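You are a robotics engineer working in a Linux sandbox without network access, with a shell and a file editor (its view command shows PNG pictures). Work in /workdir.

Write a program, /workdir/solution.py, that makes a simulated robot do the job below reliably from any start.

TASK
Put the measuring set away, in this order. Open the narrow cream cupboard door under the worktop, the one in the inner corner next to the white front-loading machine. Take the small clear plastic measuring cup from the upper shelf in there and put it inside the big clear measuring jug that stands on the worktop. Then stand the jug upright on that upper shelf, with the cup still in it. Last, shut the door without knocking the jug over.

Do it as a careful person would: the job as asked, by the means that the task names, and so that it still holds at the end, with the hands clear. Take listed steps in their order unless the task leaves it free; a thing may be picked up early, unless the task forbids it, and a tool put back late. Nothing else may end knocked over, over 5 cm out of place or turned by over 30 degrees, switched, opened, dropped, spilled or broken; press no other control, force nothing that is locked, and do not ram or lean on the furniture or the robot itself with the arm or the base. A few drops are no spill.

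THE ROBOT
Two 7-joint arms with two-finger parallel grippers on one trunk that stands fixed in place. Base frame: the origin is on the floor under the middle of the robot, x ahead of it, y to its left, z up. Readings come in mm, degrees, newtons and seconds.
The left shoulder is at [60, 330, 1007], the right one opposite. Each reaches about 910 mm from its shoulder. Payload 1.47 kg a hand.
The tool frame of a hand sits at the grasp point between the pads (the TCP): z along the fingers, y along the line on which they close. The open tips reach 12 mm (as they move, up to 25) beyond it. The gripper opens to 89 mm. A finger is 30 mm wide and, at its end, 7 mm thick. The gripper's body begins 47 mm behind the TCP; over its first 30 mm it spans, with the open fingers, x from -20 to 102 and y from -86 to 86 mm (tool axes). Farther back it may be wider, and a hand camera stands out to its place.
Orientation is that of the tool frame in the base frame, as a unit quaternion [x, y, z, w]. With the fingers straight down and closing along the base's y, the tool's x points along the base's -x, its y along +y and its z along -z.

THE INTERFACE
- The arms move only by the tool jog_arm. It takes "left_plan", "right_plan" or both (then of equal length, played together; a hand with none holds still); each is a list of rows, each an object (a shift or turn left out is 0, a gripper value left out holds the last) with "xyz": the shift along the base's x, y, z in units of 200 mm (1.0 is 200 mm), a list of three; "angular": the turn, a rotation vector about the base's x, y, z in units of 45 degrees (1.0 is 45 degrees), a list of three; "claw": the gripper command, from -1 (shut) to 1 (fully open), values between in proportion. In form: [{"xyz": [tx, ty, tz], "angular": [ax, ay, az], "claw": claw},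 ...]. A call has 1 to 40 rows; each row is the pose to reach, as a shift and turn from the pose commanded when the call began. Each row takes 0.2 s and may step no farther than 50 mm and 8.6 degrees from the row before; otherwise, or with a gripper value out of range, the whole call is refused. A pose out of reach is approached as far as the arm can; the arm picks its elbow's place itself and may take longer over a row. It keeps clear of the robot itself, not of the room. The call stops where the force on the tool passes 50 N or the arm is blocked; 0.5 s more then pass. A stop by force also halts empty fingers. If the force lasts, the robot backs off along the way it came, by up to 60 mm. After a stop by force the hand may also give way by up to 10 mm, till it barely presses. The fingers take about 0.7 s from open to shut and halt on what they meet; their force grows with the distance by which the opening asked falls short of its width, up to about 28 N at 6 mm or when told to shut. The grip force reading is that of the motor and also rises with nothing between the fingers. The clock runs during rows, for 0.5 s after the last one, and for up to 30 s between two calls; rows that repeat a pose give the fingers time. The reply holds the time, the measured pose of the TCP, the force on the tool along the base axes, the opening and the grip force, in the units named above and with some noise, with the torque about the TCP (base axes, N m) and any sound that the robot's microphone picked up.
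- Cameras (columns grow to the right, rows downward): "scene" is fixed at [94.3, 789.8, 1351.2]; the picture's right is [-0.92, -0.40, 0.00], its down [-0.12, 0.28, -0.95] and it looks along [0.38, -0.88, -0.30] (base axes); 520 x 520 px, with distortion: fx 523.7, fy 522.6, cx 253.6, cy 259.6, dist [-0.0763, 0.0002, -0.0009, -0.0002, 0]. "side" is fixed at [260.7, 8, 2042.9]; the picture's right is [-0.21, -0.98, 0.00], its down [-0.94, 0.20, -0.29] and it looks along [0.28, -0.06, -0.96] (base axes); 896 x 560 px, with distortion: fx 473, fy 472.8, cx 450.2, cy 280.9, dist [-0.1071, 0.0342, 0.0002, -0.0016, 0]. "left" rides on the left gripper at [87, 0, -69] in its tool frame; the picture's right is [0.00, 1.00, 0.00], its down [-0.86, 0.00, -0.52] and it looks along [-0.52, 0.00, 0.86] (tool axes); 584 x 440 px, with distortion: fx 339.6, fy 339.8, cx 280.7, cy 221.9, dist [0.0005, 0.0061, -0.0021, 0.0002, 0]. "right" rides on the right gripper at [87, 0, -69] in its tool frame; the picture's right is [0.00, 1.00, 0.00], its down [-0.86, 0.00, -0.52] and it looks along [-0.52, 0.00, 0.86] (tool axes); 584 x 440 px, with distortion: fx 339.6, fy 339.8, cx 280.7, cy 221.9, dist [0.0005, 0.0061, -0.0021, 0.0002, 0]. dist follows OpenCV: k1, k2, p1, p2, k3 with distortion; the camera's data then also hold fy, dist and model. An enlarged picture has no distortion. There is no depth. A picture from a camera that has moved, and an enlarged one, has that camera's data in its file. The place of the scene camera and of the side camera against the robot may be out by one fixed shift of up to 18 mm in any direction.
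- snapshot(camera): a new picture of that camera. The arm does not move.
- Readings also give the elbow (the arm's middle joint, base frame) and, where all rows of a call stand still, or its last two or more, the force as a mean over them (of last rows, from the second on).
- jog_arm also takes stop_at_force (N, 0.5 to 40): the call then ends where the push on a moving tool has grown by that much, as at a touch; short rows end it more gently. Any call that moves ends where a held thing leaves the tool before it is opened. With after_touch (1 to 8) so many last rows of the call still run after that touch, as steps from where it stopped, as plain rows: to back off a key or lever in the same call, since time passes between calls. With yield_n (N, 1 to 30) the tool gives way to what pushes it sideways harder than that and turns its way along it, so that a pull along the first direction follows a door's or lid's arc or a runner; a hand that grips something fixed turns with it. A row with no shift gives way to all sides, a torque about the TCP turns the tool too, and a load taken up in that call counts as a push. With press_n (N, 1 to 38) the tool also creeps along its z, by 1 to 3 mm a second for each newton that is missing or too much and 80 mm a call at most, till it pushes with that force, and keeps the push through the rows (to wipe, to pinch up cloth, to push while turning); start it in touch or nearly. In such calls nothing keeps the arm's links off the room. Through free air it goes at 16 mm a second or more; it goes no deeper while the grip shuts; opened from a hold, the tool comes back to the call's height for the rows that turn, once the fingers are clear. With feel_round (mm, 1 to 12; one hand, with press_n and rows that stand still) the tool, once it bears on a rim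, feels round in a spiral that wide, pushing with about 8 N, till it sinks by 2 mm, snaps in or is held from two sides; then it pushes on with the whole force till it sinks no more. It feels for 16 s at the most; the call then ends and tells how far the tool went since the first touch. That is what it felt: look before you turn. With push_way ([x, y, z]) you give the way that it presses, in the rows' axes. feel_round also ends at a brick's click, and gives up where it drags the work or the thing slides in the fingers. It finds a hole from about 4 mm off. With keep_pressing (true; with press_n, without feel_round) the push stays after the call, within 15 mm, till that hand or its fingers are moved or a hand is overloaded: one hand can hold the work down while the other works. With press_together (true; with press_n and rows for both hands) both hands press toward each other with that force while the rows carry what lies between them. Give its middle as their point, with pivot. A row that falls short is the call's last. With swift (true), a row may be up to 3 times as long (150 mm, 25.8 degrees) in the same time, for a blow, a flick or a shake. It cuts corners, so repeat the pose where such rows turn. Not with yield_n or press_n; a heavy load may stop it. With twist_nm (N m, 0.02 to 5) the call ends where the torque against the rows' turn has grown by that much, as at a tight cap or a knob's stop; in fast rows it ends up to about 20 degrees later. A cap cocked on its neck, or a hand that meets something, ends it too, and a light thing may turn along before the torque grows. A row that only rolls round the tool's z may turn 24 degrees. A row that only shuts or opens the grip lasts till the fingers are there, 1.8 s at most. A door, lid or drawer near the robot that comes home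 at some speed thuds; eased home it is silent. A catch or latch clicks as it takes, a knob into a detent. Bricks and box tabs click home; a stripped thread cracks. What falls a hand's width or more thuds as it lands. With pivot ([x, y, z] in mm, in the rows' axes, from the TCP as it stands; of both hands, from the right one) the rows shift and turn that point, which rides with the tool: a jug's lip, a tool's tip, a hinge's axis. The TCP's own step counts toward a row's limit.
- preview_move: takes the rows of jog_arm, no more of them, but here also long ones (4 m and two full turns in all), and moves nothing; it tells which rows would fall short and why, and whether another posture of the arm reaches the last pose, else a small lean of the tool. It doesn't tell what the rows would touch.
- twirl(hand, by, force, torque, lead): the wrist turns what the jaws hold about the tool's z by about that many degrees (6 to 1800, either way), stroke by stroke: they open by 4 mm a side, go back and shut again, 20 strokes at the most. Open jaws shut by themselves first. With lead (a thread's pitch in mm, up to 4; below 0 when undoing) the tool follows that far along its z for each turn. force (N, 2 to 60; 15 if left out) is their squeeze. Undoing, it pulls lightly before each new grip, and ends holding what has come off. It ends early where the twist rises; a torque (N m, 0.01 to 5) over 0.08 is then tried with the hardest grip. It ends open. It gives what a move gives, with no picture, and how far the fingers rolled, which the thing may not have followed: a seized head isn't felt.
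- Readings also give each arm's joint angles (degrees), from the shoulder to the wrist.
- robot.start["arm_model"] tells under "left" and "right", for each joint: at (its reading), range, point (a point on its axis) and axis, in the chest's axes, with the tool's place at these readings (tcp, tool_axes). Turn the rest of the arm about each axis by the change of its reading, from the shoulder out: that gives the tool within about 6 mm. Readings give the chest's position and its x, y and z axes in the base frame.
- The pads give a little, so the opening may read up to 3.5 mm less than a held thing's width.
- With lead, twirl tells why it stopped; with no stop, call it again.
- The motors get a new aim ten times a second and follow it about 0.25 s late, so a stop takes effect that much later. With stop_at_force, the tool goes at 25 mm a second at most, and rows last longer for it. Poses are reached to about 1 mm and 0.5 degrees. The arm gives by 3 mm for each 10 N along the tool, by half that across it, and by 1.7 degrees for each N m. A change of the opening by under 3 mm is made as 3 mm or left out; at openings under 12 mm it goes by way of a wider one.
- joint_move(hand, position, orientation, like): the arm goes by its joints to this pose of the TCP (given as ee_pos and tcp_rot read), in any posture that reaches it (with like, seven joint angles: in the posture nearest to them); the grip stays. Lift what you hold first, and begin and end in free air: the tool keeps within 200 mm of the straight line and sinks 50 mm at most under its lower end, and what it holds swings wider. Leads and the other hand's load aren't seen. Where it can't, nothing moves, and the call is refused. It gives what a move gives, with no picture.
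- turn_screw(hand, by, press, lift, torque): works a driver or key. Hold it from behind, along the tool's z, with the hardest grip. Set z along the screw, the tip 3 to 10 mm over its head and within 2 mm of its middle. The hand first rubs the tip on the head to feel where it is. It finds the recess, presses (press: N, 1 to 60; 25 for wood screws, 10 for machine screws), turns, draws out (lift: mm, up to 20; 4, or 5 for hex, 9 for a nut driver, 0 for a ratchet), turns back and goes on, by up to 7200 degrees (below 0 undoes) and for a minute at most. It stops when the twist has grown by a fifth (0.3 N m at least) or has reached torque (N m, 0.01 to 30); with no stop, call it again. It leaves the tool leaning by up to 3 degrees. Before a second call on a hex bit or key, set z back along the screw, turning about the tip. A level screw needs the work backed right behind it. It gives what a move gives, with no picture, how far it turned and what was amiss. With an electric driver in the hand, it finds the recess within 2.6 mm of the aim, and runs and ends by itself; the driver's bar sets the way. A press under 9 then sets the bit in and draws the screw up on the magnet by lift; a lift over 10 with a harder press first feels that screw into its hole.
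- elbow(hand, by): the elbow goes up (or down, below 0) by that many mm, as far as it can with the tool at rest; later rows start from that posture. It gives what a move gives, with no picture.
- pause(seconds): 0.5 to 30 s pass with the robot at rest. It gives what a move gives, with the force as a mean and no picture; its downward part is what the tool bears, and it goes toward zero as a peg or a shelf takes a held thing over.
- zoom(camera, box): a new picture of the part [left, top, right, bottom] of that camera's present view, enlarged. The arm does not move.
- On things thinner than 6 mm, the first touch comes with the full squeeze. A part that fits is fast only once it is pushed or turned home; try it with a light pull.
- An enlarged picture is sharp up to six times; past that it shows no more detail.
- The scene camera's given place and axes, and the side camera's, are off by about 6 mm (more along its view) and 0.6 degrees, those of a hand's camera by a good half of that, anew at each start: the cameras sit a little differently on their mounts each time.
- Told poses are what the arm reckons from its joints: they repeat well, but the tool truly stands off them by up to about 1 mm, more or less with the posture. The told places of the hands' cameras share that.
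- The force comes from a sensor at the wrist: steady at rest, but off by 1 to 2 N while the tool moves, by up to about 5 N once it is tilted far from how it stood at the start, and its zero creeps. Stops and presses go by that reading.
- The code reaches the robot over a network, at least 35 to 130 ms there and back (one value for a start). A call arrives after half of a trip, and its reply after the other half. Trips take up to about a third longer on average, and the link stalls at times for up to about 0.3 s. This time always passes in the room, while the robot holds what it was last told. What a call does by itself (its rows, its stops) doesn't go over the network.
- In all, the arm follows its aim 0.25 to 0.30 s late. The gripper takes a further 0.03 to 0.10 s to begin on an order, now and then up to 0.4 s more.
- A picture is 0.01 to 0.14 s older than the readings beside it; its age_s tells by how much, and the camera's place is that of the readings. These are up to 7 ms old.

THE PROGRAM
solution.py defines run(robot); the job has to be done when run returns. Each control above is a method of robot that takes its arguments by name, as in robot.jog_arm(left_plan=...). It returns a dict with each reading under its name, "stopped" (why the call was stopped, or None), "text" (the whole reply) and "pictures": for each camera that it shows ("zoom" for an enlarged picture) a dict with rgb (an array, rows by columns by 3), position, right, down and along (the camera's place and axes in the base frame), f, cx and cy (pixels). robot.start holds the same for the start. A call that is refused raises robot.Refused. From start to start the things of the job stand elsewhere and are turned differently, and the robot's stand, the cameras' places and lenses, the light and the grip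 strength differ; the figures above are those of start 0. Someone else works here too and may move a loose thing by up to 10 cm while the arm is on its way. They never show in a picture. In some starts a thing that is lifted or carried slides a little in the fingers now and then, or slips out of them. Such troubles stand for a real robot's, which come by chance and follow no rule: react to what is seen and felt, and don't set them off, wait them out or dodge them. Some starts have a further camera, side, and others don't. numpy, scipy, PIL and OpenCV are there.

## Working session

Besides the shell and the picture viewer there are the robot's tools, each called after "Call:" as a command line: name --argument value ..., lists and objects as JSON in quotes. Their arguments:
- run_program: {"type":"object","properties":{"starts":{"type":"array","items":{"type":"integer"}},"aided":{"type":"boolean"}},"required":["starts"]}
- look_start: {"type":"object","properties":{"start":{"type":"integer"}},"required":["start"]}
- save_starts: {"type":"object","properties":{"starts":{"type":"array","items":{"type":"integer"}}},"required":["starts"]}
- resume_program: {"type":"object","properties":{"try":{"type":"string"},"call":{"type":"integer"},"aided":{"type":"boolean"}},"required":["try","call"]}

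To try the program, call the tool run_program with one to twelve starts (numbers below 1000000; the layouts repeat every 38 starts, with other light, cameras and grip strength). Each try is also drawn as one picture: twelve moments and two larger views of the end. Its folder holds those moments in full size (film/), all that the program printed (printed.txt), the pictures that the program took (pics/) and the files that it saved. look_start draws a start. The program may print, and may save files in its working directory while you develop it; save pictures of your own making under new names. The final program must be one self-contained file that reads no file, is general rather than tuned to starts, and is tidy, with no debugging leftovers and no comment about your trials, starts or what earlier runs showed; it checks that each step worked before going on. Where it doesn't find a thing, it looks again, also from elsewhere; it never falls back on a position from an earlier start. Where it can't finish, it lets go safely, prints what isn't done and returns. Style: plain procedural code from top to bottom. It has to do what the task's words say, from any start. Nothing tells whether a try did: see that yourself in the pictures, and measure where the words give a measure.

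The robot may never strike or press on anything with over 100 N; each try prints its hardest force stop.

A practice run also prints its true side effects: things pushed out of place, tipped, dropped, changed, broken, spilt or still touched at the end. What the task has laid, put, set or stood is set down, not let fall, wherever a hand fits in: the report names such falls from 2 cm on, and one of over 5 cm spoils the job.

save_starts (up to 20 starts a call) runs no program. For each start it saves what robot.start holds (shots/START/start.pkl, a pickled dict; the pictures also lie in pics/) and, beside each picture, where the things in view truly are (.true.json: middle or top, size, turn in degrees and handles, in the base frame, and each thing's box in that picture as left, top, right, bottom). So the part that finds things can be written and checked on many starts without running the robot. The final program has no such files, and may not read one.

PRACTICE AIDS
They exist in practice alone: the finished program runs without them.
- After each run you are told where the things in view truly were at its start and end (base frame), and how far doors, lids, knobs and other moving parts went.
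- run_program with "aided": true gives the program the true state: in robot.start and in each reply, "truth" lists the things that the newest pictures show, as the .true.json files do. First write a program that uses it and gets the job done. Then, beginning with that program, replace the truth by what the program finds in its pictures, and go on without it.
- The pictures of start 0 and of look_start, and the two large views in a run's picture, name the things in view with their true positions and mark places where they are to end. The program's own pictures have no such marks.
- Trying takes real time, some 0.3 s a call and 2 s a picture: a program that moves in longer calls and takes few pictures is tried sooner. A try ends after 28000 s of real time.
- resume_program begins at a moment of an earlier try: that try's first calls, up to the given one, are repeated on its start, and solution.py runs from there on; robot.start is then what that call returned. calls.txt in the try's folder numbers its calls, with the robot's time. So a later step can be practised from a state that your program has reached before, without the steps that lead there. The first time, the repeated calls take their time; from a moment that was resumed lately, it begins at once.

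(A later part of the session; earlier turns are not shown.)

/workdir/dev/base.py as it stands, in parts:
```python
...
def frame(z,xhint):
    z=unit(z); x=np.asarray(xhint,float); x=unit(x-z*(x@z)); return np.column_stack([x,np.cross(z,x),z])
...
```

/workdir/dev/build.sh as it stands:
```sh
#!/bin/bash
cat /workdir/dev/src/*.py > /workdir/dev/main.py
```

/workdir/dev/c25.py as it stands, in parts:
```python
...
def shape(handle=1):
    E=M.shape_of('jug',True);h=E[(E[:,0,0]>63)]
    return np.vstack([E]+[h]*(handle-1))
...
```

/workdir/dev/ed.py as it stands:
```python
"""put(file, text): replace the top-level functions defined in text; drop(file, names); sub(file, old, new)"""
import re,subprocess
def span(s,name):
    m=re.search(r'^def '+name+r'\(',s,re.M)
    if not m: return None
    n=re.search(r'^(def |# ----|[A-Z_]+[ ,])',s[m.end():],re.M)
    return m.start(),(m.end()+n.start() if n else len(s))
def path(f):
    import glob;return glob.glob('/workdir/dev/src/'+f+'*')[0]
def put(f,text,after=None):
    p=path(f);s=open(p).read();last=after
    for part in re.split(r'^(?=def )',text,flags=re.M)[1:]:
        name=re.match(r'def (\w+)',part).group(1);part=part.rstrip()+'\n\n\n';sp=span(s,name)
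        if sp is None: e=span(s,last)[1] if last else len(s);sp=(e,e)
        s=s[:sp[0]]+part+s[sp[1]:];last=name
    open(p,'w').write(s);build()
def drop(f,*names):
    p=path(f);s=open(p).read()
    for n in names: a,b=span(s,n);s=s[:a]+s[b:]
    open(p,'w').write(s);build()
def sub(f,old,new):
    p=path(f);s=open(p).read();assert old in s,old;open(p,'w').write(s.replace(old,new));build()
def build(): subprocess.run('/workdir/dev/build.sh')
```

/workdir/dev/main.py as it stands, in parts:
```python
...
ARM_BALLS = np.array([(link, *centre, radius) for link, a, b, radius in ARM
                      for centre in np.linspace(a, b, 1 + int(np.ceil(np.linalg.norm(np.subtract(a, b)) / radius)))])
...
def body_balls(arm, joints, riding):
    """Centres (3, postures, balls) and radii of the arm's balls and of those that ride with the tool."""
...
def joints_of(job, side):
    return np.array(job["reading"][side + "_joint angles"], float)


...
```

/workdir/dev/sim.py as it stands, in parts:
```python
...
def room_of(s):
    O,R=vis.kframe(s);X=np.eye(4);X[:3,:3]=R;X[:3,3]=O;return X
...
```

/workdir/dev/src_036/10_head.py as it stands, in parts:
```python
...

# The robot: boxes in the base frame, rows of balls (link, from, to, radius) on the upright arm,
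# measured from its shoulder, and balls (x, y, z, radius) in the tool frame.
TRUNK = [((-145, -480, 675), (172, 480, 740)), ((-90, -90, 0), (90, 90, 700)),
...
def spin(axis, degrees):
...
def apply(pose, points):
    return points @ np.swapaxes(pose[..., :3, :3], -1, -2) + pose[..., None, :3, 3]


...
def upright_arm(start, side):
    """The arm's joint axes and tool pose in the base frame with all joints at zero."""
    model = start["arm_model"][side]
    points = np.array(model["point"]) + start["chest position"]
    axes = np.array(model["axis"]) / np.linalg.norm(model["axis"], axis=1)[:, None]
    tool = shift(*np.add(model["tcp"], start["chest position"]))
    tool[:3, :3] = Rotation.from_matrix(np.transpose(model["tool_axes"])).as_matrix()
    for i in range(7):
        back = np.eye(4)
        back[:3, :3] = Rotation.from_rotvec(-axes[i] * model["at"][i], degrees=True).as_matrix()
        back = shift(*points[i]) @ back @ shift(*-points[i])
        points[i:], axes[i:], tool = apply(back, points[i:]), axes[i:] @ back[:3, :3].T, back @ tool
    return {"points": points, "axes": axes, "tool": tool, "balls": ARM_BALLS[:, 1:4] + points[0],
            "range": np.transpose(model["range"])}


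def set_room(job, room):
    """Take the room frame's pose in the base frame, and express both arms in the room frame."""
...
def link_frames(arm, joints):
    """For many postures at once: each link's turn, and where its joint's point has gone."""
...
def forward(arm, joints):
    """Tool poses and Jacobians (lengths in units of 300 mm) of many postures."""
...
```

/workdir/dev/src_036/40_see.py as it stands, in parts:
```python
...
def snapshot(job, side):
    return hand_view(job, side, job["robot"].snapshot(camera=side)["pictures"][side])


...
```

```bash
cd /workdir/dev; cat harness.py | head -50; ls /workdir/runs/036_start67 | head -80 | tr '\n' ' '; grep -n "^\[41\]\|^ *\[41\]" -A2 /workdir/runs/036_start67/printed.txt | cut -c1-500
```

```text
"""Development only: logs calls and views, gives the truth."""
import os
os.environ['OMP_NUM_THREADS']='1'
import pickle,time,numpy as np,vis,sim
import main as M
np.set_printoptions(precision=1,suppress=True,linewidth=200)
class Log:
    def __init__(s,robot): s.robot=robot;s.start=robot.start;s.Refused=robot.Refused;s.T={};s.note(robot.start);s.job=None;s.n=0
    def note(s,r):
        t=r.get('truth') or []
        if isinstance(t,dict): t=t.get('things') or sum((v if isinstance(v,list) else v.get('things',[]) for v in t.values() if isinstance(v,(list,dict))),[])
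        for x in t: s.T[x['name']]=x
    def __getattr__(s,name):
        f=getattr(s.robot,name)
        def g(**kw):
            r=f(**kw);s.n+=1;s.note(r);j=s.job
            h=kw.get('hand') or ('left' if 'left_plan' in kw else 'right' if 'right_plan' in kw else None)
            rest={k:(len(v) if k.endswith('plan') else v) for k,v in kw.items()}
            if h and j:
                k={**j,'reading':r}
                print(f'  [{s.n}] {name}',rest,'t',r['clock'],'p',M.tool_pose(k,h)[:3,3],'F',k['base'][:3,:3]@r[h+'_force'],'gap',M.gap_of(k,h),'STOP '+str(r['stopped']) if r.get('stopped') else '',[l for l in r['text'].split('\n') if 'sound' in l.lower() or 'heard' in l.lower()] or '')
            else: print(f'  [{s.n}] {name}',rest)
            return r
        return g
def layout_of(st):
    best=None
    for s in range(38):
        o=pickle.load(open(f'/workdir/shots/{s}/start.pkl','rb'))
        d=np.abs(o['pictures']['left']['rgb'][::8,::8].astype(float)/o['pictures']['left']['rgb'].mean((0,1))-st['pictures']['left']['rgb'][::8,::8]/st['pictures']['left']['rgb'].mean((0,1))).mean()
        if best is None or d<best[0]: best=(d,s)
    return best[1]
def begin(robot,s=None):
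    rb=Log(robot)
    if s is None:
        j=rb.T.get('measuring jug')
        s=min(range(38),key=lambda k:np.linalg.norm(np.subtract(vis.truth(k)['measuring jug']['centre'],j['centre']))) if j else layout_of(robot.start)
    job=sim.new_job(rb,s);rb.job=job;job['things']=sim.true_things(s);job['layout']=s
    print('layout',s,{k:v[:2,3] for k,v in job['things'].items()})
    pr=getattr(M.plan_route,'orig',M.plan_route)
    def plan(job,side,task):
        t=time.time();r=pr(job,side,task);print('   route',side,len(task['room']),r and sim.route_least(job,side,r),round(time.time()-t,1));return r
    plan.orig=pr;M.plan_route=plan
    return job
def true_cup(job):
    c=job['robot'].T.get('egg water measure')
    return None if c is None else np.linalg.inv(sim.room_of(job['layout']))@M.shift(*c['centre'][:2],c['foot_top_z'][0])
def keep(job,name,view):
    if view is not None:
        n=job['robot'].n
        pickle.dump({**view,'truth':dict(job['robot'].T),'layout':job['layout'],'room':job['room'],'reading':{k:v for k,v in job['reading'].items() if k!='pictures'}},open(f'v{n:03d}_{name}.pkl','wb'))
calls.txt f000.jpg f005.jpg f006.jpg f010.jpg f026.jpg f027.jpg f038.jpg f039.jpg f047.jpg f048.jpg f052.jpg f053.jpg f069.jpg f070.jpg f082.jpg f083.jpg f088.jpg f096.jpg f101.jpg f102.jpg f108.jpg f112.jpg f118.jpg f128.jpg f132.jpg f134.jpg f136.jpg f141.jpg f143.jpg f147.jpg f149.jpg f152.jpg f158.jpg film film.png job006_open_door.pkl job023_nest_cup.pkl job030_fetch_cup.pkl job048_fetch_cup.pkl job070_lower_cup_into_jug.pkl job105_shelve_jug.pkl job158_shut_door.pkl pics printed.txt solution.py w000_fit_room.pkl w005_fit_standing.pkl w006_fit_standing.pkl w010_refine_room.pkl w026_fit_standing.pkl w027_fit_standing.pkl w038_fit_standing.pkl w039_fit_standing.pkl w047_fit_standing.pkl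 w048_fit_standing.pkl w052_fit_standing.pkl w053_fit_standing.pkl w069_fit_standing.pkl w070_fit_standing.pkl w082_fit_standing.pkl w083_fit_standing.pkl w088_cup_on_fingers.pkl w096_fit_standing.pkl w101_fit_standing.pkl w102_fit_standing.pkl w108_fit_standing.pkl w112_fit_standing.pkl w118_fit_standing.pkl w128_fit_standing.pkl w132_fit_standing.pkl w134_fit_grasp.pkl w136_fit_grasp.pkl w141_fit_grasp.pkl w143_fit_grasp.pkl w147_fit_grasp.pkl w149_fit_grasp.pkl w152_fit_grasp.pkl w158_fit_standing.pkl 93:  [41] jog_arm {'left_plan': 6, 'stop_at_force': 4} t 120.7 p [  77.9 -244.5  636. ] F [-0.4 -0.8 -0.7] gap 66.1 STOP stopped in row 5 (left hand): the arm was blocked (forearm on something outside); the commanded pose is now the measured one 
94-  [42] jog_arm {'left_plan': 1} t 121.5 p [  78.  -244.4  636.2] F [-0.5 -0.9 -0.6] gap 66.1  
95-  [43] jog_arm {'left_plan': 6} t 123.3 p [  29.4 -241.6  651.7] F [-0.5 -0.8 -0.6] gap 66.1  
```

```bash
cd /workdir; cat > solution.py <<'E'
import pickle,cv2
def run(robot):
    pickle.dump({k:v for k,v in robot.start.items() if k!='pictures'},open('/workdir/dev/r41.pkl','wb'))
    print(robot.start['left_joint angles'],robot.start['text'][:600])
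    for c in('scene','side'):
        try:
            r=robot.snapshot(camera=c);cv2.imwrite(f'/workdir/dev/p_{c}.png',r['pictures'][c]['rgb'][...,::-1])
            print([ (t['name'],t.get('turn'),t.get('open')) for t in r['truth'] if 'door' in t['name']][:1] if isinstance(r.get('truth'),list) else '')
        except Exception as e: print(e)
E
```

```text
(no output)
```

Call:
resume_program --try "036_start67" --call 41 --aided true

```text
start 67: the program ran to its end; ended at 121 s after 2 calls; force stops 0; side effects: corner cupboard door is still touched; picture: runs/037_start67/film.png
truly, at the start (base frame, mm): corner cupboard door middle [640.0, -84.0, 530.0], turned to 0.0 degrees (shut 0.0, open 72.0); measuring jug middle [653.0, -185.0, 1008.0], turned -62.0 degrees
truly, at the end (base frame, mm): corner cupboard door middle [595.0, 119.0, 530.0], turned to 69.4 degrees (shut 0.0, open 72.0); measuring jug middle [653.0, -185.0, 1008.0], turned -62.0 degrees; tumble dryer start button middle [697.0, 126.0, 762.0], slid to -0.0 (shut 0.0, open 2.0); tumble dryer power button middle [655.0, 168.0, 762.0], slid to -0.0 (shut 0.0, open 2.0); dishwasher door middle [310.0, -444.0, 532.0], turned to -0.0 degrees (shut 0.0, open 88.0)
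truly, parts that move: corner cupboard door turns from 0 (shut) to 72 (open) degrees: 0 at the start, 0 to 69.5 on the way, 69.4 at the end; tumble dryer start button slides from 0 (shut) to 2 (open) mm: -0 at the start, -0 to -0 on the way, -0 at the end; tumble dryer power button slides from 0 (shut) to 2 (open) mm: -0 at the start, -0 to -0 on the way, -0 at the end; tumble dryer programme dial turns from 0 (shut) to 300 (open) degrees: -0 at the start, -0 to -0 on the way, -0 at the end; washing machine start button slides from 0 (shut) to 2 (open) mm: -0 at the start, -0 to -0 on the way, -0 at the end; tumble dryer door turns from 0 (shut) to 100 (open) degrees: 0 at the start, 0 to 0 on the way, 0 at the end; dishwasher door turns from 0 (shut) to 88 (open) degrees: -0 at the start, -0 to -0 on the way, -0 at the end
[24.9, 83.7, 25.3, 66.4, -0.4, -10.1, -36.3] clock: 120.7
left_ee_pos: [646.8, -178.3, 636.0]
left_tcp_rot: [0.814, -0.426, 0.353, 0.178]
left_force: [-0.9, -0.3, -0.7]
left_moment: [-0.04, -0.17, 0.1]
left_finger_gap: 66.1
left_finger_force: 0.0
left_joint angles: [24.9, 83.7, 25.3, 66.4, -0.4, -10.1, -36.3]
left_elbow: [319.2, 185.0, 992.0]
right_ee_pos: [160.0, -614.3, 1357.3]
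right_tcp_rot: [0.842, -0.508, 0.139, 0.117]
right_force: [0.1, 0.3, -0.1]
right_moment: [-0.06, 0.02, -0.01]
right_finger_gap: 88.7
right_finger_force: 0.1
right_joint angles: [2.2, -35.8, -24.9, 77.0, -34.6, 117.0, 20.9]
right_elbow: [-71.9, -357.2, 1271.9]
le
[('corner cupboard door', None, None)]
[('corner cupboard door', None, None)]
```

```bash
cd /workdir/dev; cp main.py ../solution.py; cat > t23.py <<'E'
from diag import *
import pickle
np.set_printoptions(precision=0,suppress=True,linewidth=200)
job=pickle.load(open('/workdir/runs/036_start67/job030_fetch_cup.pkl','rb'));r=pickle.load(open('r41.pkl','rb'));job['reading']=r
q=M.joints_of(job,'left')[None];print(job['door'],q, job['room'][:3,3], room_of(29)[:3,3])
p,room=M.parts(job,'left',q[None],np.ones((1,1)),66,None,None,('cup',))
c,rad=M.body_balls(job['arms']['left'],q,np.array(M.HAND))
for i in np.argsort(room[0,0])[:6]:
    if i<len(rad): print(i,M.ARM_BALLS[i] if i<len(M.ARM_BALLS) else 'hand',c[:,0,i],room[0,0,i])
a=np.radians(job['door']);print('door edge',-368*np.sin(a),-368*np.cos(a))
print(c[:,0,:len(M.ARM_BALLS)].T)
E
python3 t23.py
```

```text
70.0 [[ 25.  84.  25.  66.  -0. -10. -36.]] [765.  50.   0.] [764.  50.   0.]
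21 [  3. -25.   0. 405.  42.] [-285. -206.  940.] 49.752716
22 [  3. -25.   0. 437.  42.] [-266. -212.  916.] 51.40345
23 [  3. -25.   0. 468.  42.] [-247. -218.  891.] 60.729355
20 [  3. -10. -25. 415.  43.] [-284. -236.  936.] 72.881386
24 [  3. -25.   0. 500.  42.] [-228. -225.  866.] 73.09378
32 [   5. -101.    0.  625.   41.] [-106. -214.  813.] 77.525246
door edge -345.80688444921424 -125.86341274384613
[[-696. -300.  897.]
 [-696. -300.  934.]
 [-696. -300.  970.]
 [-696. -300. 1007.]
 [-713. -253. 1007.]
 [-722. -230. 1007.]
 [-675. -213. 1012.]
 [-629. -195. 1018.]
 [-574. -215. 1023.]
 [-580. -257. 1021.]
 [-545. -245. 1025.]
 [-510. -232. 1029.]
 [-464. -217. 1007.]
 [-440. -209.  996.]
 [-416. -202.  984.]
 [-404. -241. 1003.]
 [-392. -275. 1020.]
 [-364. -270. 1005.]
 [-335. -264.  990.]
 [-307. -259.  976.]
 [-284. -236.  936.]
 [-285. -206.  940.]
 [-266. -212.  916.]
 [-247. -218.  891.]
 [-228. -225.  866.]
 [-202. -249.  847.]
 [-180. -269.  831.]
 [-158. -289.  814.]
 [-137. -291.  780.]
 [-146. -260.  765.]
 [-155. -230.  750.]
 [-113. -228.  765.]
 [-106. -214.  813.]
 [ -84. -218.  791.]
 [ -61. -221.  769.]
 [ -38. -225.  748.]]
```

```bash
cd /workdir/dev; ls /workdir/runs/037_start67 /workdir/runs/037_start67/pics /workdir/runs/037_start67/film; python3 -c "
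import cv2,numpy as np
a=cv2.imread('p_scene.png');b=cv2.imread('p_side.png')
a=cv2.resize(a,None,fx=b.shape[0]/a.shape[0],fy=b.shape[0]/a.shape[0]);cv2.imwrite('m1.png',np.hstack([a,b]))"
```

```text
/workdir/runs/037_start67:
calls.txt
film
film.png
pics
printed.txt
solution.py

/workdir/runs/037_start67/film:
00_0s.png
01_15s.png
02_20s.png
03_32s.png
04_43s.png
05_60s.png
06_69s.png
07_85s.png
08_100s.png
09_113s.png
10_121s.png
11_121s.png

/workdir/runs/037_start67/pics:
060_scene.json
060_scene.png
061_side.json
061_side.png
```

View /workdir/dev/m1.png

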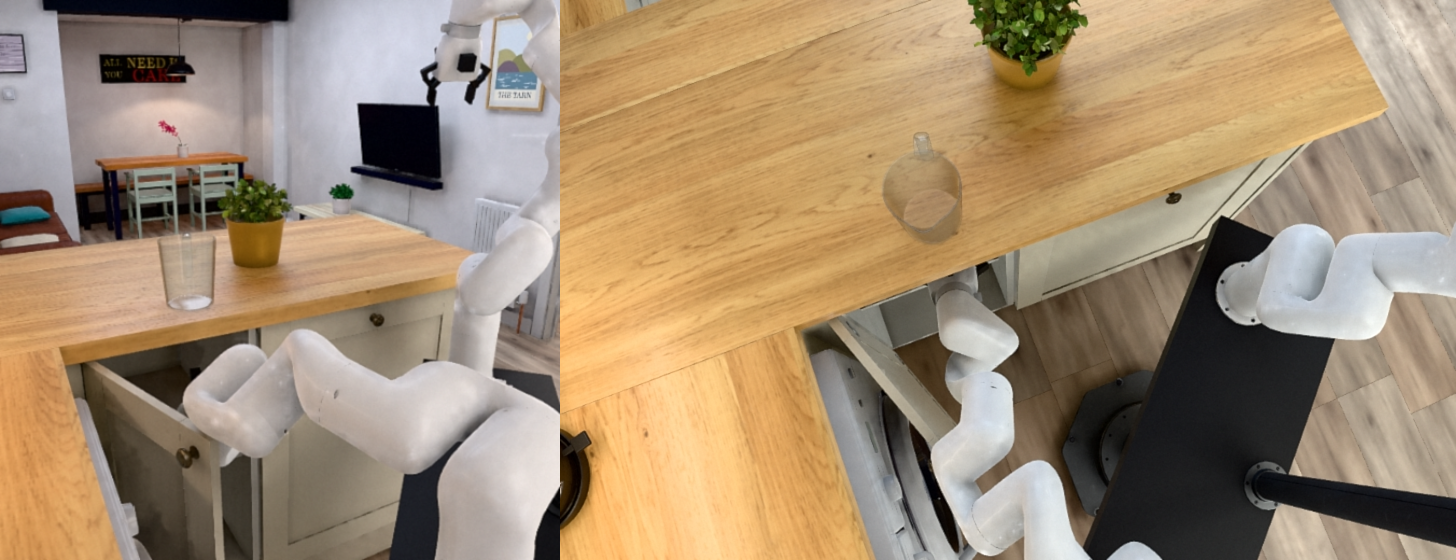

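```bash
cd /workdir/dev; cat >> t23.py <<'E'
import json,cv2
out=[]
for n in ('060_scene','061_side'):
    d=json.load(open(f'/workdir/runs/037_start67/pics/{n}.json'));im=cv2.imread(f'/workdir/runs/037_start67/pics/{n}.png');S=3;im=cv2.resize(im,None,fx=S,fy=S,interpolation=cv2.INTER_CUBIC)
    d=d.get('camera',d) if isinstance(d.get('camera'),dict) else d
    R=np.array([d['right'],d['down'],d['along']]);f=d.get('f',d.get('fx'))
    def pj(P):
        X=(M.apply(job['room'],P)-d['position'])@R.T
        u,_=cv2.projectPoints(X,np.zeros(3),np.zeros(3),np.array([[f,0,d['cx']],[0,d.get('fy',f),d['cy']],[0,0,1.]]),np.array(d['dist'],float));return u[:,0]*S,X[:,2]
    u,z=pj(c[:,0].T.astype(float))
    for i in range(12,len(u)): cv2.circle(im,tuple(u[i].astype(int)),int(rad[i]*f/z[i]*S),(0,0,255),1)
    D=M.apply(M.spin('z',-69.4),np.array([[0,0,892],[0,-368,892],[18,-368,892],[18,0,892.]]));u2,_=pj(D);cv2.polylines(im,[u2.astype(np.int32)],True,(0,255,0),1)
    m=u[22:34].mean(0).astype(int);out.append(cv2.getRectSubPix(im,(800,800),(float(m[0]),float(m[1]))))
cv2.imwrite('m1.png',np.hstack(out))
E
python3 t23.py | tail -1
```

```text
 [ -38. -225.  748.]]
```

View /workdir/dev/m1.png

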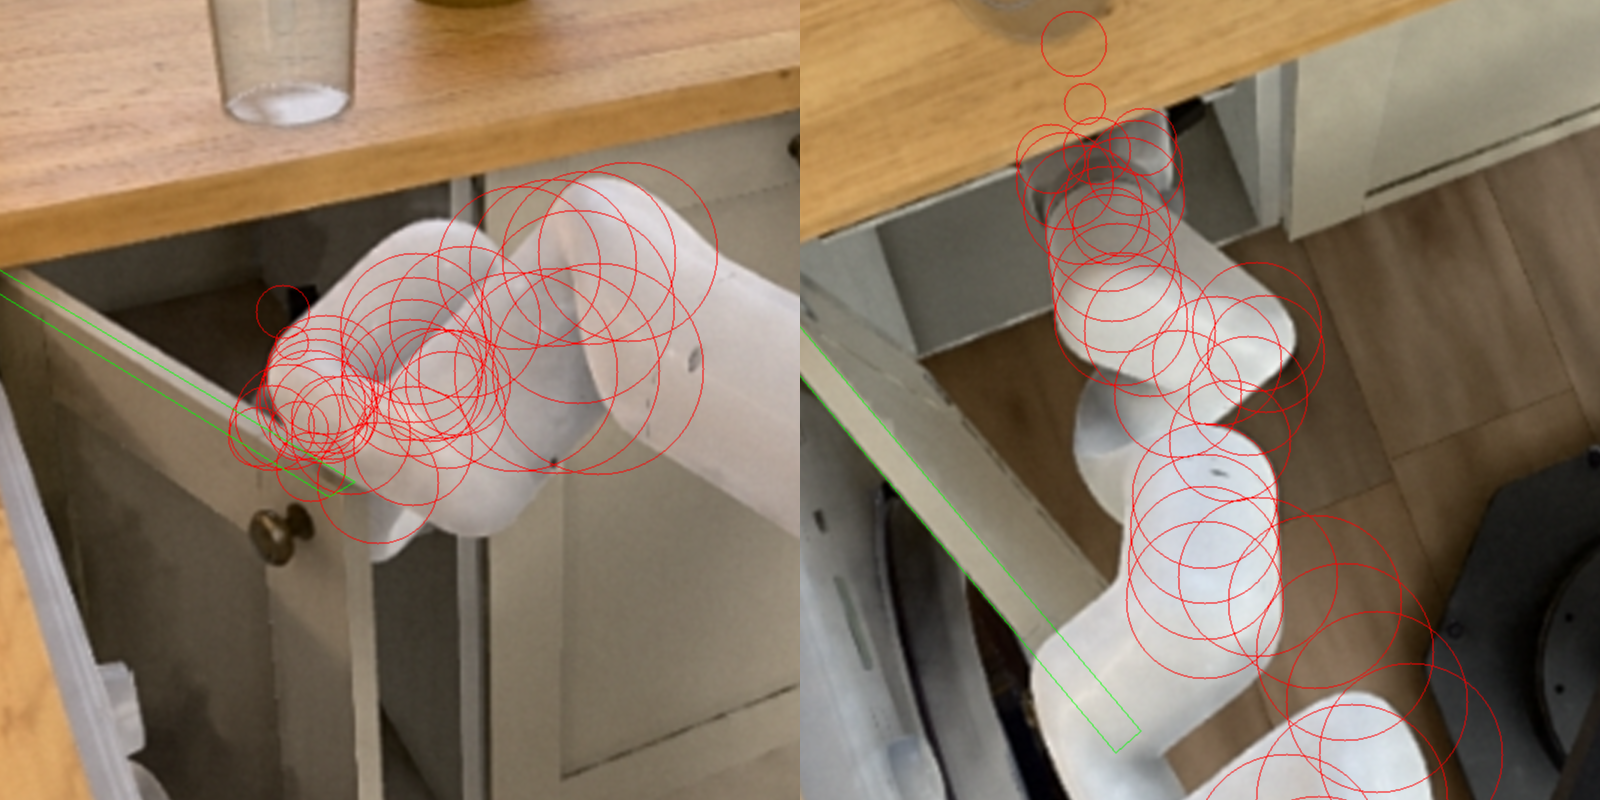

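```bash
cd /workdir/dev; cat > t24.py <<'E'
from diag import *
import pickle,json,cv2,sys
np.set_printoptions(precision=2,suppress=True,linewidth=200)
job=pickle.load(open('/workdir/runs/036_start67/job030_fetch_cup.pkl','rb'));r=pickle.load(open('r41.pkl','rb'));job['reading']=r
for s in M.SIDES:
    a=M.upright_arm(job['start'],s);print(s,(a['points']-a['points'][0]).round(0).tolist(),a['axes'].round(1).tolist())
def overlay(path,reading,S=2):
    d=json.load(open(path+'.json'));im=cv2.resize(cv2.imread(path+'.png'),None,fx=S,fy=S,interpolation=cv2.INTER_CUBIC)
    R=np.array([d['right'],d['down'],d['along']]);f=d.get('f',d.get('fx'))
    for s,col in zip(M.SIDES,((0,0,255),(255,0,0))):
        c,rad=M.body_balls(job['arms'][s],np.array([reading[s+'_joint angles']]),np.array(M.HAND))
        X=(M.apply(job['room'],c[:,0].T.astype(float))-d['position'])@R.T
        u=cv2.projectPoints(X,np.zeros(3),np.zeros(3),np.array([[f,0,d['cx']],[0,d.get('fy',f),d['cy']],[0,0,1.]]),np.array(d['dist'],float))[0][:,0]*S
        for i in range(len(M.ARM_BALLS)):
            if X[i,2]>100: cv2.circle(im,tuple(u[i].astype(int)),int(rad[i]*f/X[i,2]*S),col,1)
    return im
a=overlay('/workdir/runs/037_start67/pics/061_side',r);cv2.imwrite('m1.png',a[380:,500:])
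b=overlay('/workdir/runs/037_start67/pics/060_scene',r);cv2.imwrite('m2.png',b)
E
python3 t24.py; grep -n "ARM = \|ARM_BALLS =" -A1 src_aided/10_head.py core0.py kin.py 2>/dev/null | cut -c1-160 | head; grep -n "mirror" *.py | head
```

```text
left [[0.0, 0.0, 0.0], [0.0, 0.0, 0.0], [-0.0, -0.0, 293.0], [52.0, -0.0, 293.0], [-25.0, -0.0, 636.0], [-25.0, -0.0, 636.0], [-101.0, -0.0, 733.0]] [[0.0, 0.0, -1.0], [-0.0, 1.0, -0.0], [0.0, 0.0, -1.0], [-0.0, 1.0, 0.0], [0.0, 0.0, -1.0], [-0.0, 1.0, 0.0], [0.0, -0.0, -1.0]]
right [[0.0, 0.0, 0.0], [0.0, 0.0, 0.0], [0.0, 0.0, 293.0], [53.0, 0.0, 293.0], [-25.0, -0.0, 635.0], [-25.0, -0.0, 635.0], [-101.0, -0.0, 732.0]] [[0.0, 0.0, 1.0], [-0.0, 1.0, -0.0], [-0.0, -0.0, 1.0], [-0.0, 1.0, 0.0], [-0.0, -0.0, 1.0], [-0.0, 1.0, -0.0], [-0.0, 0.0, 1.0]]
src_aided/10_head.py:54:ARM = [(0, (0, 0, -110), (0, 0, 0), 48), (0, (0, 50, 0), (0, 50, 0), 50),
src_aided/10_head.py-55-       (1, (0, 75, 0), (0, 75, 100), 50), (1, (0, 38, 145), (0, 38, 145), 48), (1, (0, 0, 125), (0, 0, 200), 47),
--
src_aided/10_head.py:64:ARM_BALLS = np.array([(link, *centre, radius) for link, a, b, radius in ARM
src_aided/10_head.py-65-                      for centre in np.linspace(a, b, 1 + int(np.ceil(np.linalg.norm(np.subtract(a, b)) / radius)))])
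main.py:521:    """Some of the task's ways, their postures (also mirrored at the shoulder), and what each costs in merit."""
```

View /workdir/dev/m1.png

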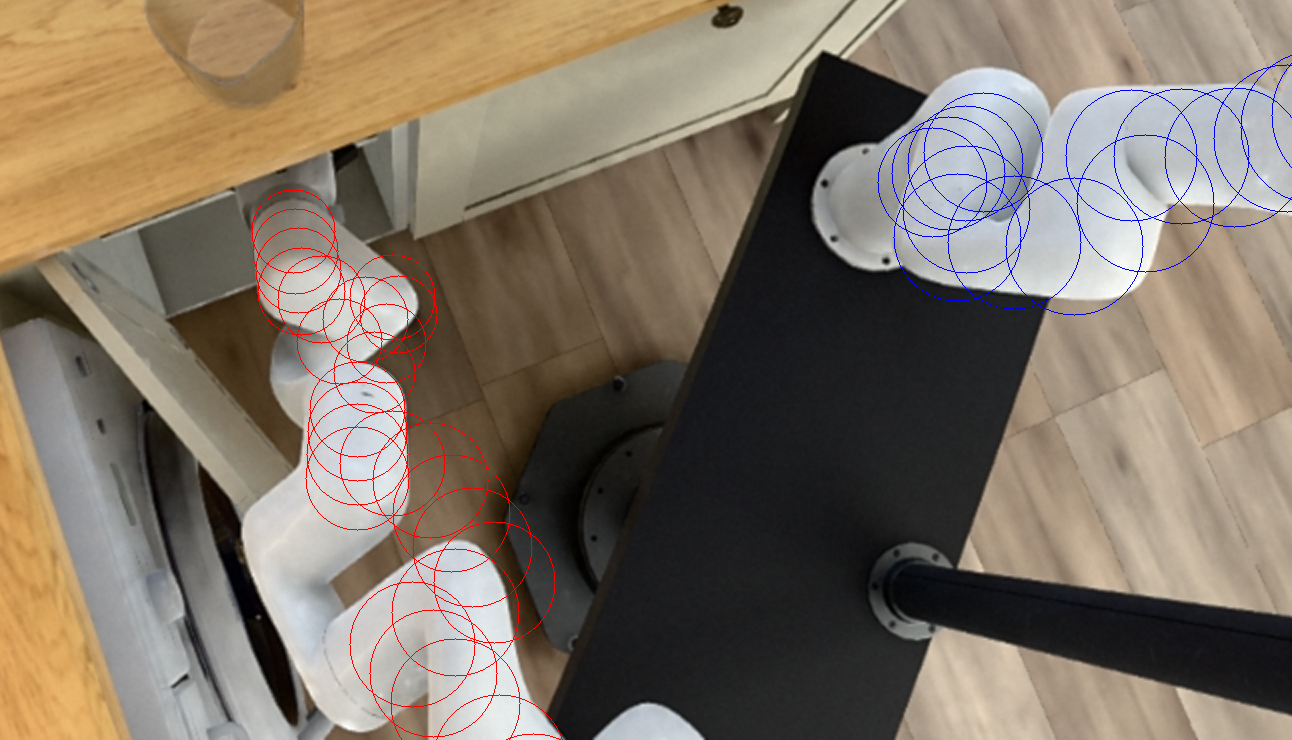

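```bash
cd /workdir/dev; python3 - <<'E'
from ed import *
sub('10','''    return {"points": points, "axes": axes, "tool": tool, "balls": ARM_BALLS[:, 1:4] + points[0],
            "range": np.transpose(model["range"])}''','''    balls = ARM_BALLS[:, 1:4] * [1, -1 if side == "left" else 1, 1] + points[0]
    return {"points": points, "axes": axes, "tool": tool, "balls": balls, "range": np.transpose(model["range"])}''')
sub('10','''# The robot: boxes in the base frame, rows of balls (link, from, to, radius) on the upright arm,
# measured from its shoulder, and balls (x, y, z, radius) in the tool frame.''','''# The robot: boxes in the base frame, rows of balls (link, from, to, radius) on the upright right arm,
# measured from its shoulder (the left arm is its mirror image), and balls (x, y, z, radius) in the tool frame.''')
E
python3 t24.py >/dev/null; python3 t23.py | head -5; python3 t24.py >/dev/null; python3 -c "
import cv2,numpy as np
a=cv2.imread('m1.png');b=cv2.imread('m2.png')[300:]
cv2.imwrite('m1.png',np.hstack([a[:,:700],b]))"
```

```text
70.0 [[ 25.  84.  25.  66.  -0. -10. -36.]] [765.  50.   0.] [764.  50.   0.]
21 [  3. -25.   0. 405.  42.] [-285. -206.  940.] 49.752716
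22 [  3. -25.   0. 437.  42.] [-266. -212.  916.] 51.40345
23 [  3. -25.   0. 468.  42.] [-247. -218.  891.] 60.729355
20 [  3. -10. -25. 415.  43.] [-284. -236.  936.] 72.881386
```

View /workdir/dev/m1.png

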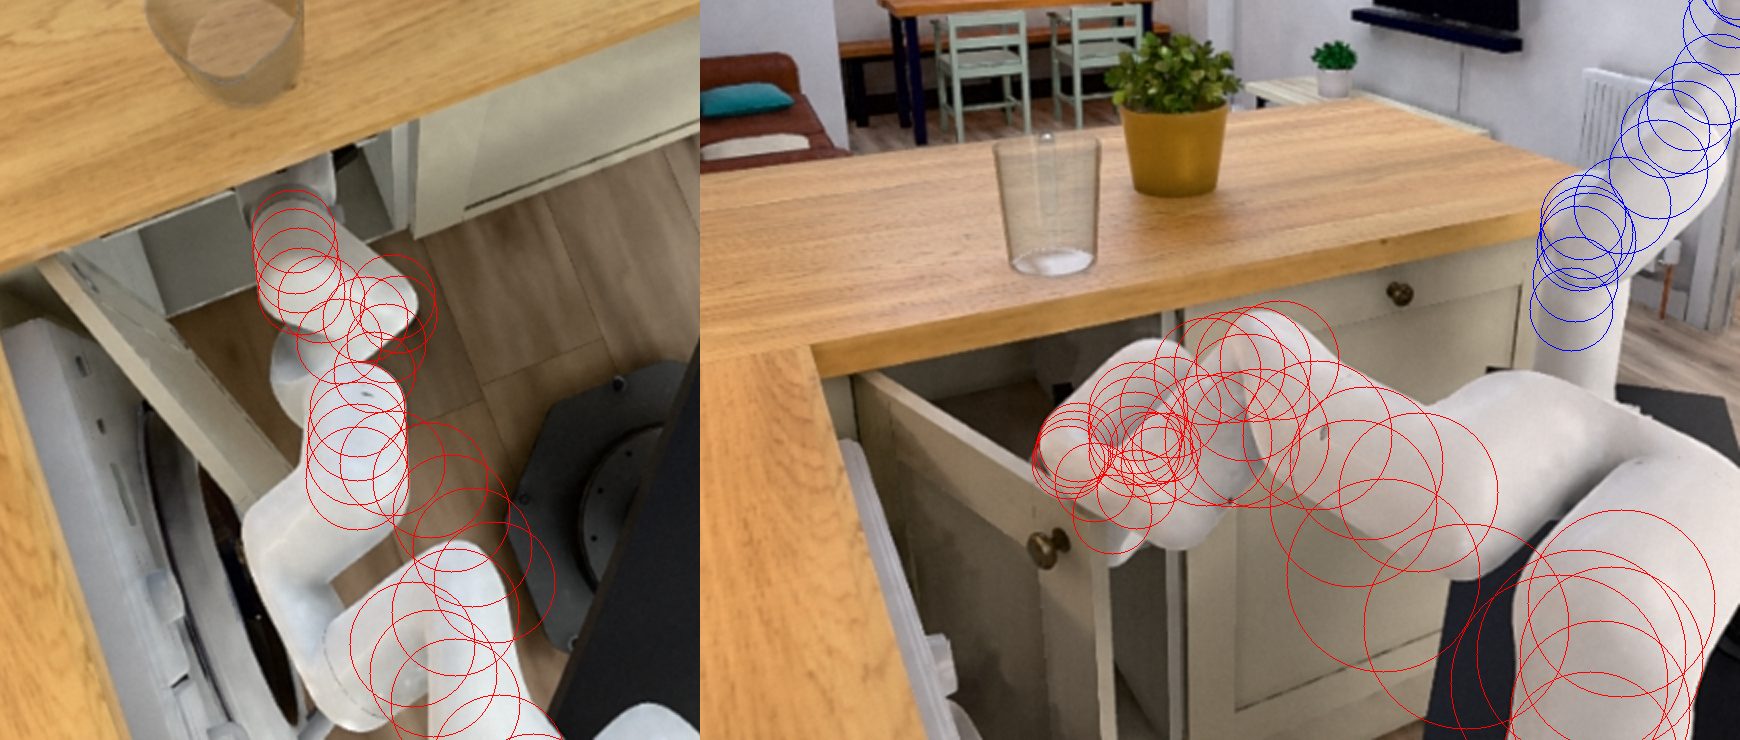

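```bash
cd /workdir/dev; sed -i "s/job\['reading'\]=r$/job['reading']=r;M.set_room(job,job['room'])/" t23.py t24.py; python3 t23.py | head -5; python3 t24.py >/dev/null; python3 -c "
import cv2,numpy as np
a=cv2.imread('m1.png');b=cv2.imread('m2.png')[300:]
cv2.imwrite('m1.png',cv2.resize(np.hstack([a[:,:700],b]),None,fx=.75,fy=.75,interpolation=cv2.INTER_AREA))"
```

```text
70.0 [[ 25.  84.  25.  66.  -0. -10. -36.]] [765.  50.   0.] [764.  50.   0.]
19 [  3.   0. -55. 375.  45.] [-336. -164.  929.] -2.4647865
18 [  3.  17. -58. 348.  45.] [-367. -163.  941.] 14.398067
20 [  3. -10. -25. 415.  43.] [-297. -193.  915.] 23.030464
17 [  3.  35. -62. 320.  45.] [-397. -163.  953.] 40.81437
```

View /workdir/dev/m1.png

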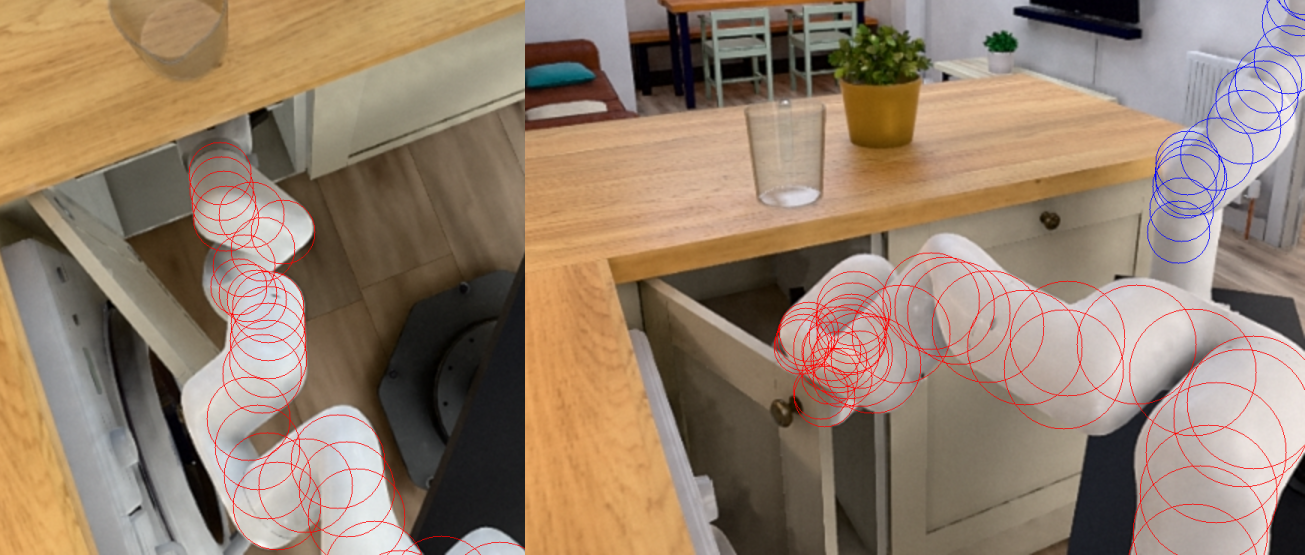

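```bash
cd /workdir; cat > solution.py <<'E'
import sys;sys.path.insert(0,'/workdir/dev')
import pickle,cv2,numpy as np,main as M
def run(robot):
    job={'robot':robot,'start':robot.start,'reading':robot.start};M.set_room(job,np.eye(4));V=[]
    arm=job['arms']['right']
    for q in ([20,-20,0,90,0,20,0],[20,-20,0,90,90,20,0],[20,-20,0,90,170,20,0],[20,-20,0,90,0,110,0],[20,-20,0,90,45,60,0]):
        T=M.forward(arm,np.array([q],float))[0][0]
        try: r=robot.joint_move(hand='right',position=T[:3,3].tolist(),orientation=M.Rotation.from_matrix(T[:3,:3]).as_quat().tolist(),like=q)
        except Exception as e: print(e);continue
        j=np.array([r['right_joint angles']]);p=M.link_frames(arm,j)[1][5];print(j)
        for cam in ('side','scene'):
            d=robot.start['pictures'][cam];X=np.array([d['right'],d['down'],d['along']])@(p-d['position']);u=X[:2]/X[2]*d['f']+[d['cx'],d['cy']];h=190*d['f']/X[2]
            try: z=robot.zoom(camera=cam,box=[int(u[0]-h),int(u[1]-h),int(u[0]+h),int(u[1]+h)])['pictures']['zoom'];V.append((j,z))
            except Exception as e: print(e)
    pickle.dump((arm,V),open('/workdir/dev/wrist.pkl','wb'))
E
```

```text
(no output)
```

Call:
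run_program --starts '[67]' --aided true

```text
start 67: the program ran to its end; ended at 15 s after 15 calls; force stops 0; side effects: none; picture: runs/038_start67/film.png
truly, at the start (base frame, mm): corner cupboard door middle [640.0, -84.0, 530.0], turned to 0.0 degrees (shut 0.0, open 72.0); measuring jug middle [653.0, -185.0, 1008.0], turned -62.0 degrees
truly, at the end (base frame, mm): corner cupboard door middle [640.0, -84.0, 530.0], turned to 0.0 degrees (shut 0.0, open 72.0); measuring jug middle [653.0, -185.0, 1008.0], turned -62.0 degrees
truly, parts that move: corner cupboard door turns from 0 (shut) to 72 (open) degrees: 0 at the start, 0 to 0 on the way, 0 at the end
[[ 20.  -19.9   0.   89.7  -0.4  20.4   0.6]]
-99 is not a number from 0 to 560
-88 is not a number from 0 to 520
[[ 21.  -19.8  -0.6  89.8  90.   19.6  -0.1]]
-98 is not a number from 0 to 560
-87 is not a number from 0 to 520
[[ 17.2 -20.    2.   90.2 169.5  20.3   1.8]]
-95 is not a number from 0 to 560
-86 is not a number from 0 to 520
[[ 19.8 -19.9   0.   90.    0.2 110.   -0.2]]
-98 is not a number from 0 to 560
-86 is not a number from 0 to 520
[[ 20.9 -19.9  -0.5  89.8  44.4  60.    0.4]]
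-98 is not a number from 0 to 560
-87 is not a number from 0 to 520
```

```bash
cd /workdir/dev; cp main.py ../solution.py; cat ../runs/038_start67/printed.txt | head; cat > t25.py <<'E'
import pickle,cv2,numpy as np,main as M
arm,V=pickle.load(open('wrist.pkl','rb'));arm['balls']=M.ARM_BALLS[:,1:4]+arm['points'][0];out=[]
for j,d in V:
    im=np.ascontiguousarray(d['rgb'][...,::-1]);S=380/im.shape[1];im=cv2.resize(im,None,fx=S,fy=S,interpolation=cv2.INTER_AREA)
    c,rad=M.body_balls(arm,j,np.array(M.HAND));X=(c[:,0].T-d['position'])@np.array([d['right'],d['down'],d['along']]).T
    u=(X[:,:2]/X[:,2:]*d['f']+[d['cx'],d['cy']])*S
    for i in range(20,len(u)): cv2.circle(im,tuple(u[i].astype(int)),int(rad[i]*d['f']/X[i,2]*S),(0,0,255) if i<len(M.ARM_BALLS) else (255,0,0),1)
    o=np.zeros((380,380,3),np.uint8);o[:im.shape[0]]=im[:380];out.append(o)
out+=[out[0]*0]*(10-len(out))
cv2.imwrite('m1.png',np.vstack([np.hstack(out[0::2]),np.hstack(out[1::2])]))
E
python3 t25.py
```

```text
[[ 20.  -19.9   0.   89.7  -0.4  20.4   0.6]]
-99 is not a number from 0 to 560
-88 is not a number from 0 to 520
[[ 21.  -19.8  -0.6  89.8  90.   19.6  -0.1]]
-98 is not a number from 0 to 560
-87 is not a number from 0 to 520
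[[ 17.2 -20.    2.   90.2 169.5  20.3   1.8]]
-95 is not a number from 0 to 560
-86 is not a number from 0 to 520
[[ 19.8 -19.9   0.   90.    0.2 110.   -0.2]]Traceback (most recent call last):
  File "/workdir/dev/t25.py", line 9, in <module>
    out+=[out[0]*0]*(10-len(out))
          ~~~^^^
IndexError: list index out of range
```

View /workdir/dev/m1.png

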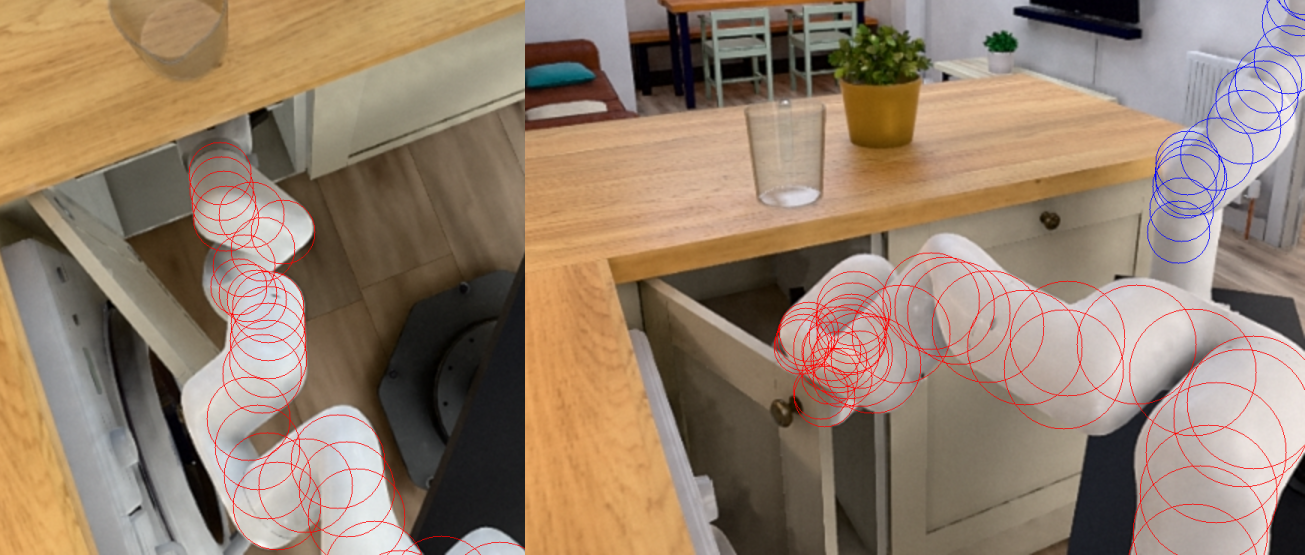

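```bash
cd /workdir; sed -e 's/\[20,-20,0,90,/[10,-25,0,35,/g; s/box=\[.*\])\[/box=[max(int(v),0) for v in (u[0]-h,u[1]-h,min(u[0]+h,d["rgb"].shape[1]),min(u[1]+h,d["rgb"].shape[0]))])[/; s/0,110,0\]/0,75,0]/;s/170,20,0/170,-20,0/' runs/038_start67/solution.py > solution.py; grep -n "box\|for q" solution.py
```

```text
6:    for q in ([10,-25,0,35,0,20,0],[10,-25,0,35,90,20,0],[10,-25,0,35,170,-20,0],[10,-25,0,35,0,75,0],[10,-25,0,35,45,60,0]):
13:            try: z=robot.zoom(camera=cam,box=[max(int(v),0) for v in (u[0]-h,u[1]-h,min(u[0]+h,d["rgb"].shape[1]),min(u[1]+h,d["rgb"].shape[0]))])['pictures']['zoom'];V.append((j,z))
```

Call:
run_program --starts '[67]' --aided true

```text
start 67: the program ran to its end; ended at 15 s after 15 calls; force stops 0; side effects: none; picture: runs/039_start67/film.png
truly, at the start (base frame, mm): corner cupboard door middle [640.0, -84.0, 530.0], turned to 0.0 degrees (shut 0.0, open 72.0); measuring jug middle [653.0, -185.0, 1008.0], turned -62.0 degrees
truly, at the end (base frame, mm): corner cupboard door middle [640.0, -84.0, 530.0], turned to 0.0 degrees (shut 0.0, open 72.0); measuring jug middle [653.0, -185.0, 1008.0], turned -62.0 degrees
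truly, parts that move: corner cupboard door turns from 0 (shut) to 72 (open) degrees: 0 at the start, 0 to 0 on the way, 0 at the end
[[ 10.3 -25.1   0.1  35.3  -0.6  20.    0.1]]
1015 is not a number from 0 to 896
[[ 12.8 -25.    1.6  35.1  85.8  18.5   0.3]]
1016 is not a number from 0 to 896
[[ 12.  -26.    4.1  37.4 156.6 -19.4   8.7]]
1009 is not a number from 0 to 896
[[  9.1 -24.8  -0.4  34.7   1.4  75.   -0.4]]
1016 is not a number from 0 to 896
[[ 11.6 -25.4   1.   35.7  42.1  59.    0.6]]
1016 is not a number from 0 to 896
```

```bash
cd /workdir/dev; cp main.py ../solution.py; cat ../runs/039_start67/printed.txt | head -20; python3 t25.py
```

```text
[[ 10.3 -25.1   0.1  35.3  -0.6  20.    0.1]]
1015 is not a number from 0 to 896
[[ 12.8 -25.    1.6  35.1  85.8  18.5   0.3]]
1016 is not a number from 0 to 896
[[ 12.  -26.    4.1  37.4 156.6 -19.4   8.7]]
1009 is not a number from 0 to 896
[[  9.1 -24.8  -0.4  34.7   1.4  75.   -0.4]]
1016 is not a number from 0 to 896
[[ 11.6 -25.4   1.   35.7  42.1  59.    0.6]]
1016 is not a number from 0 to 896
```

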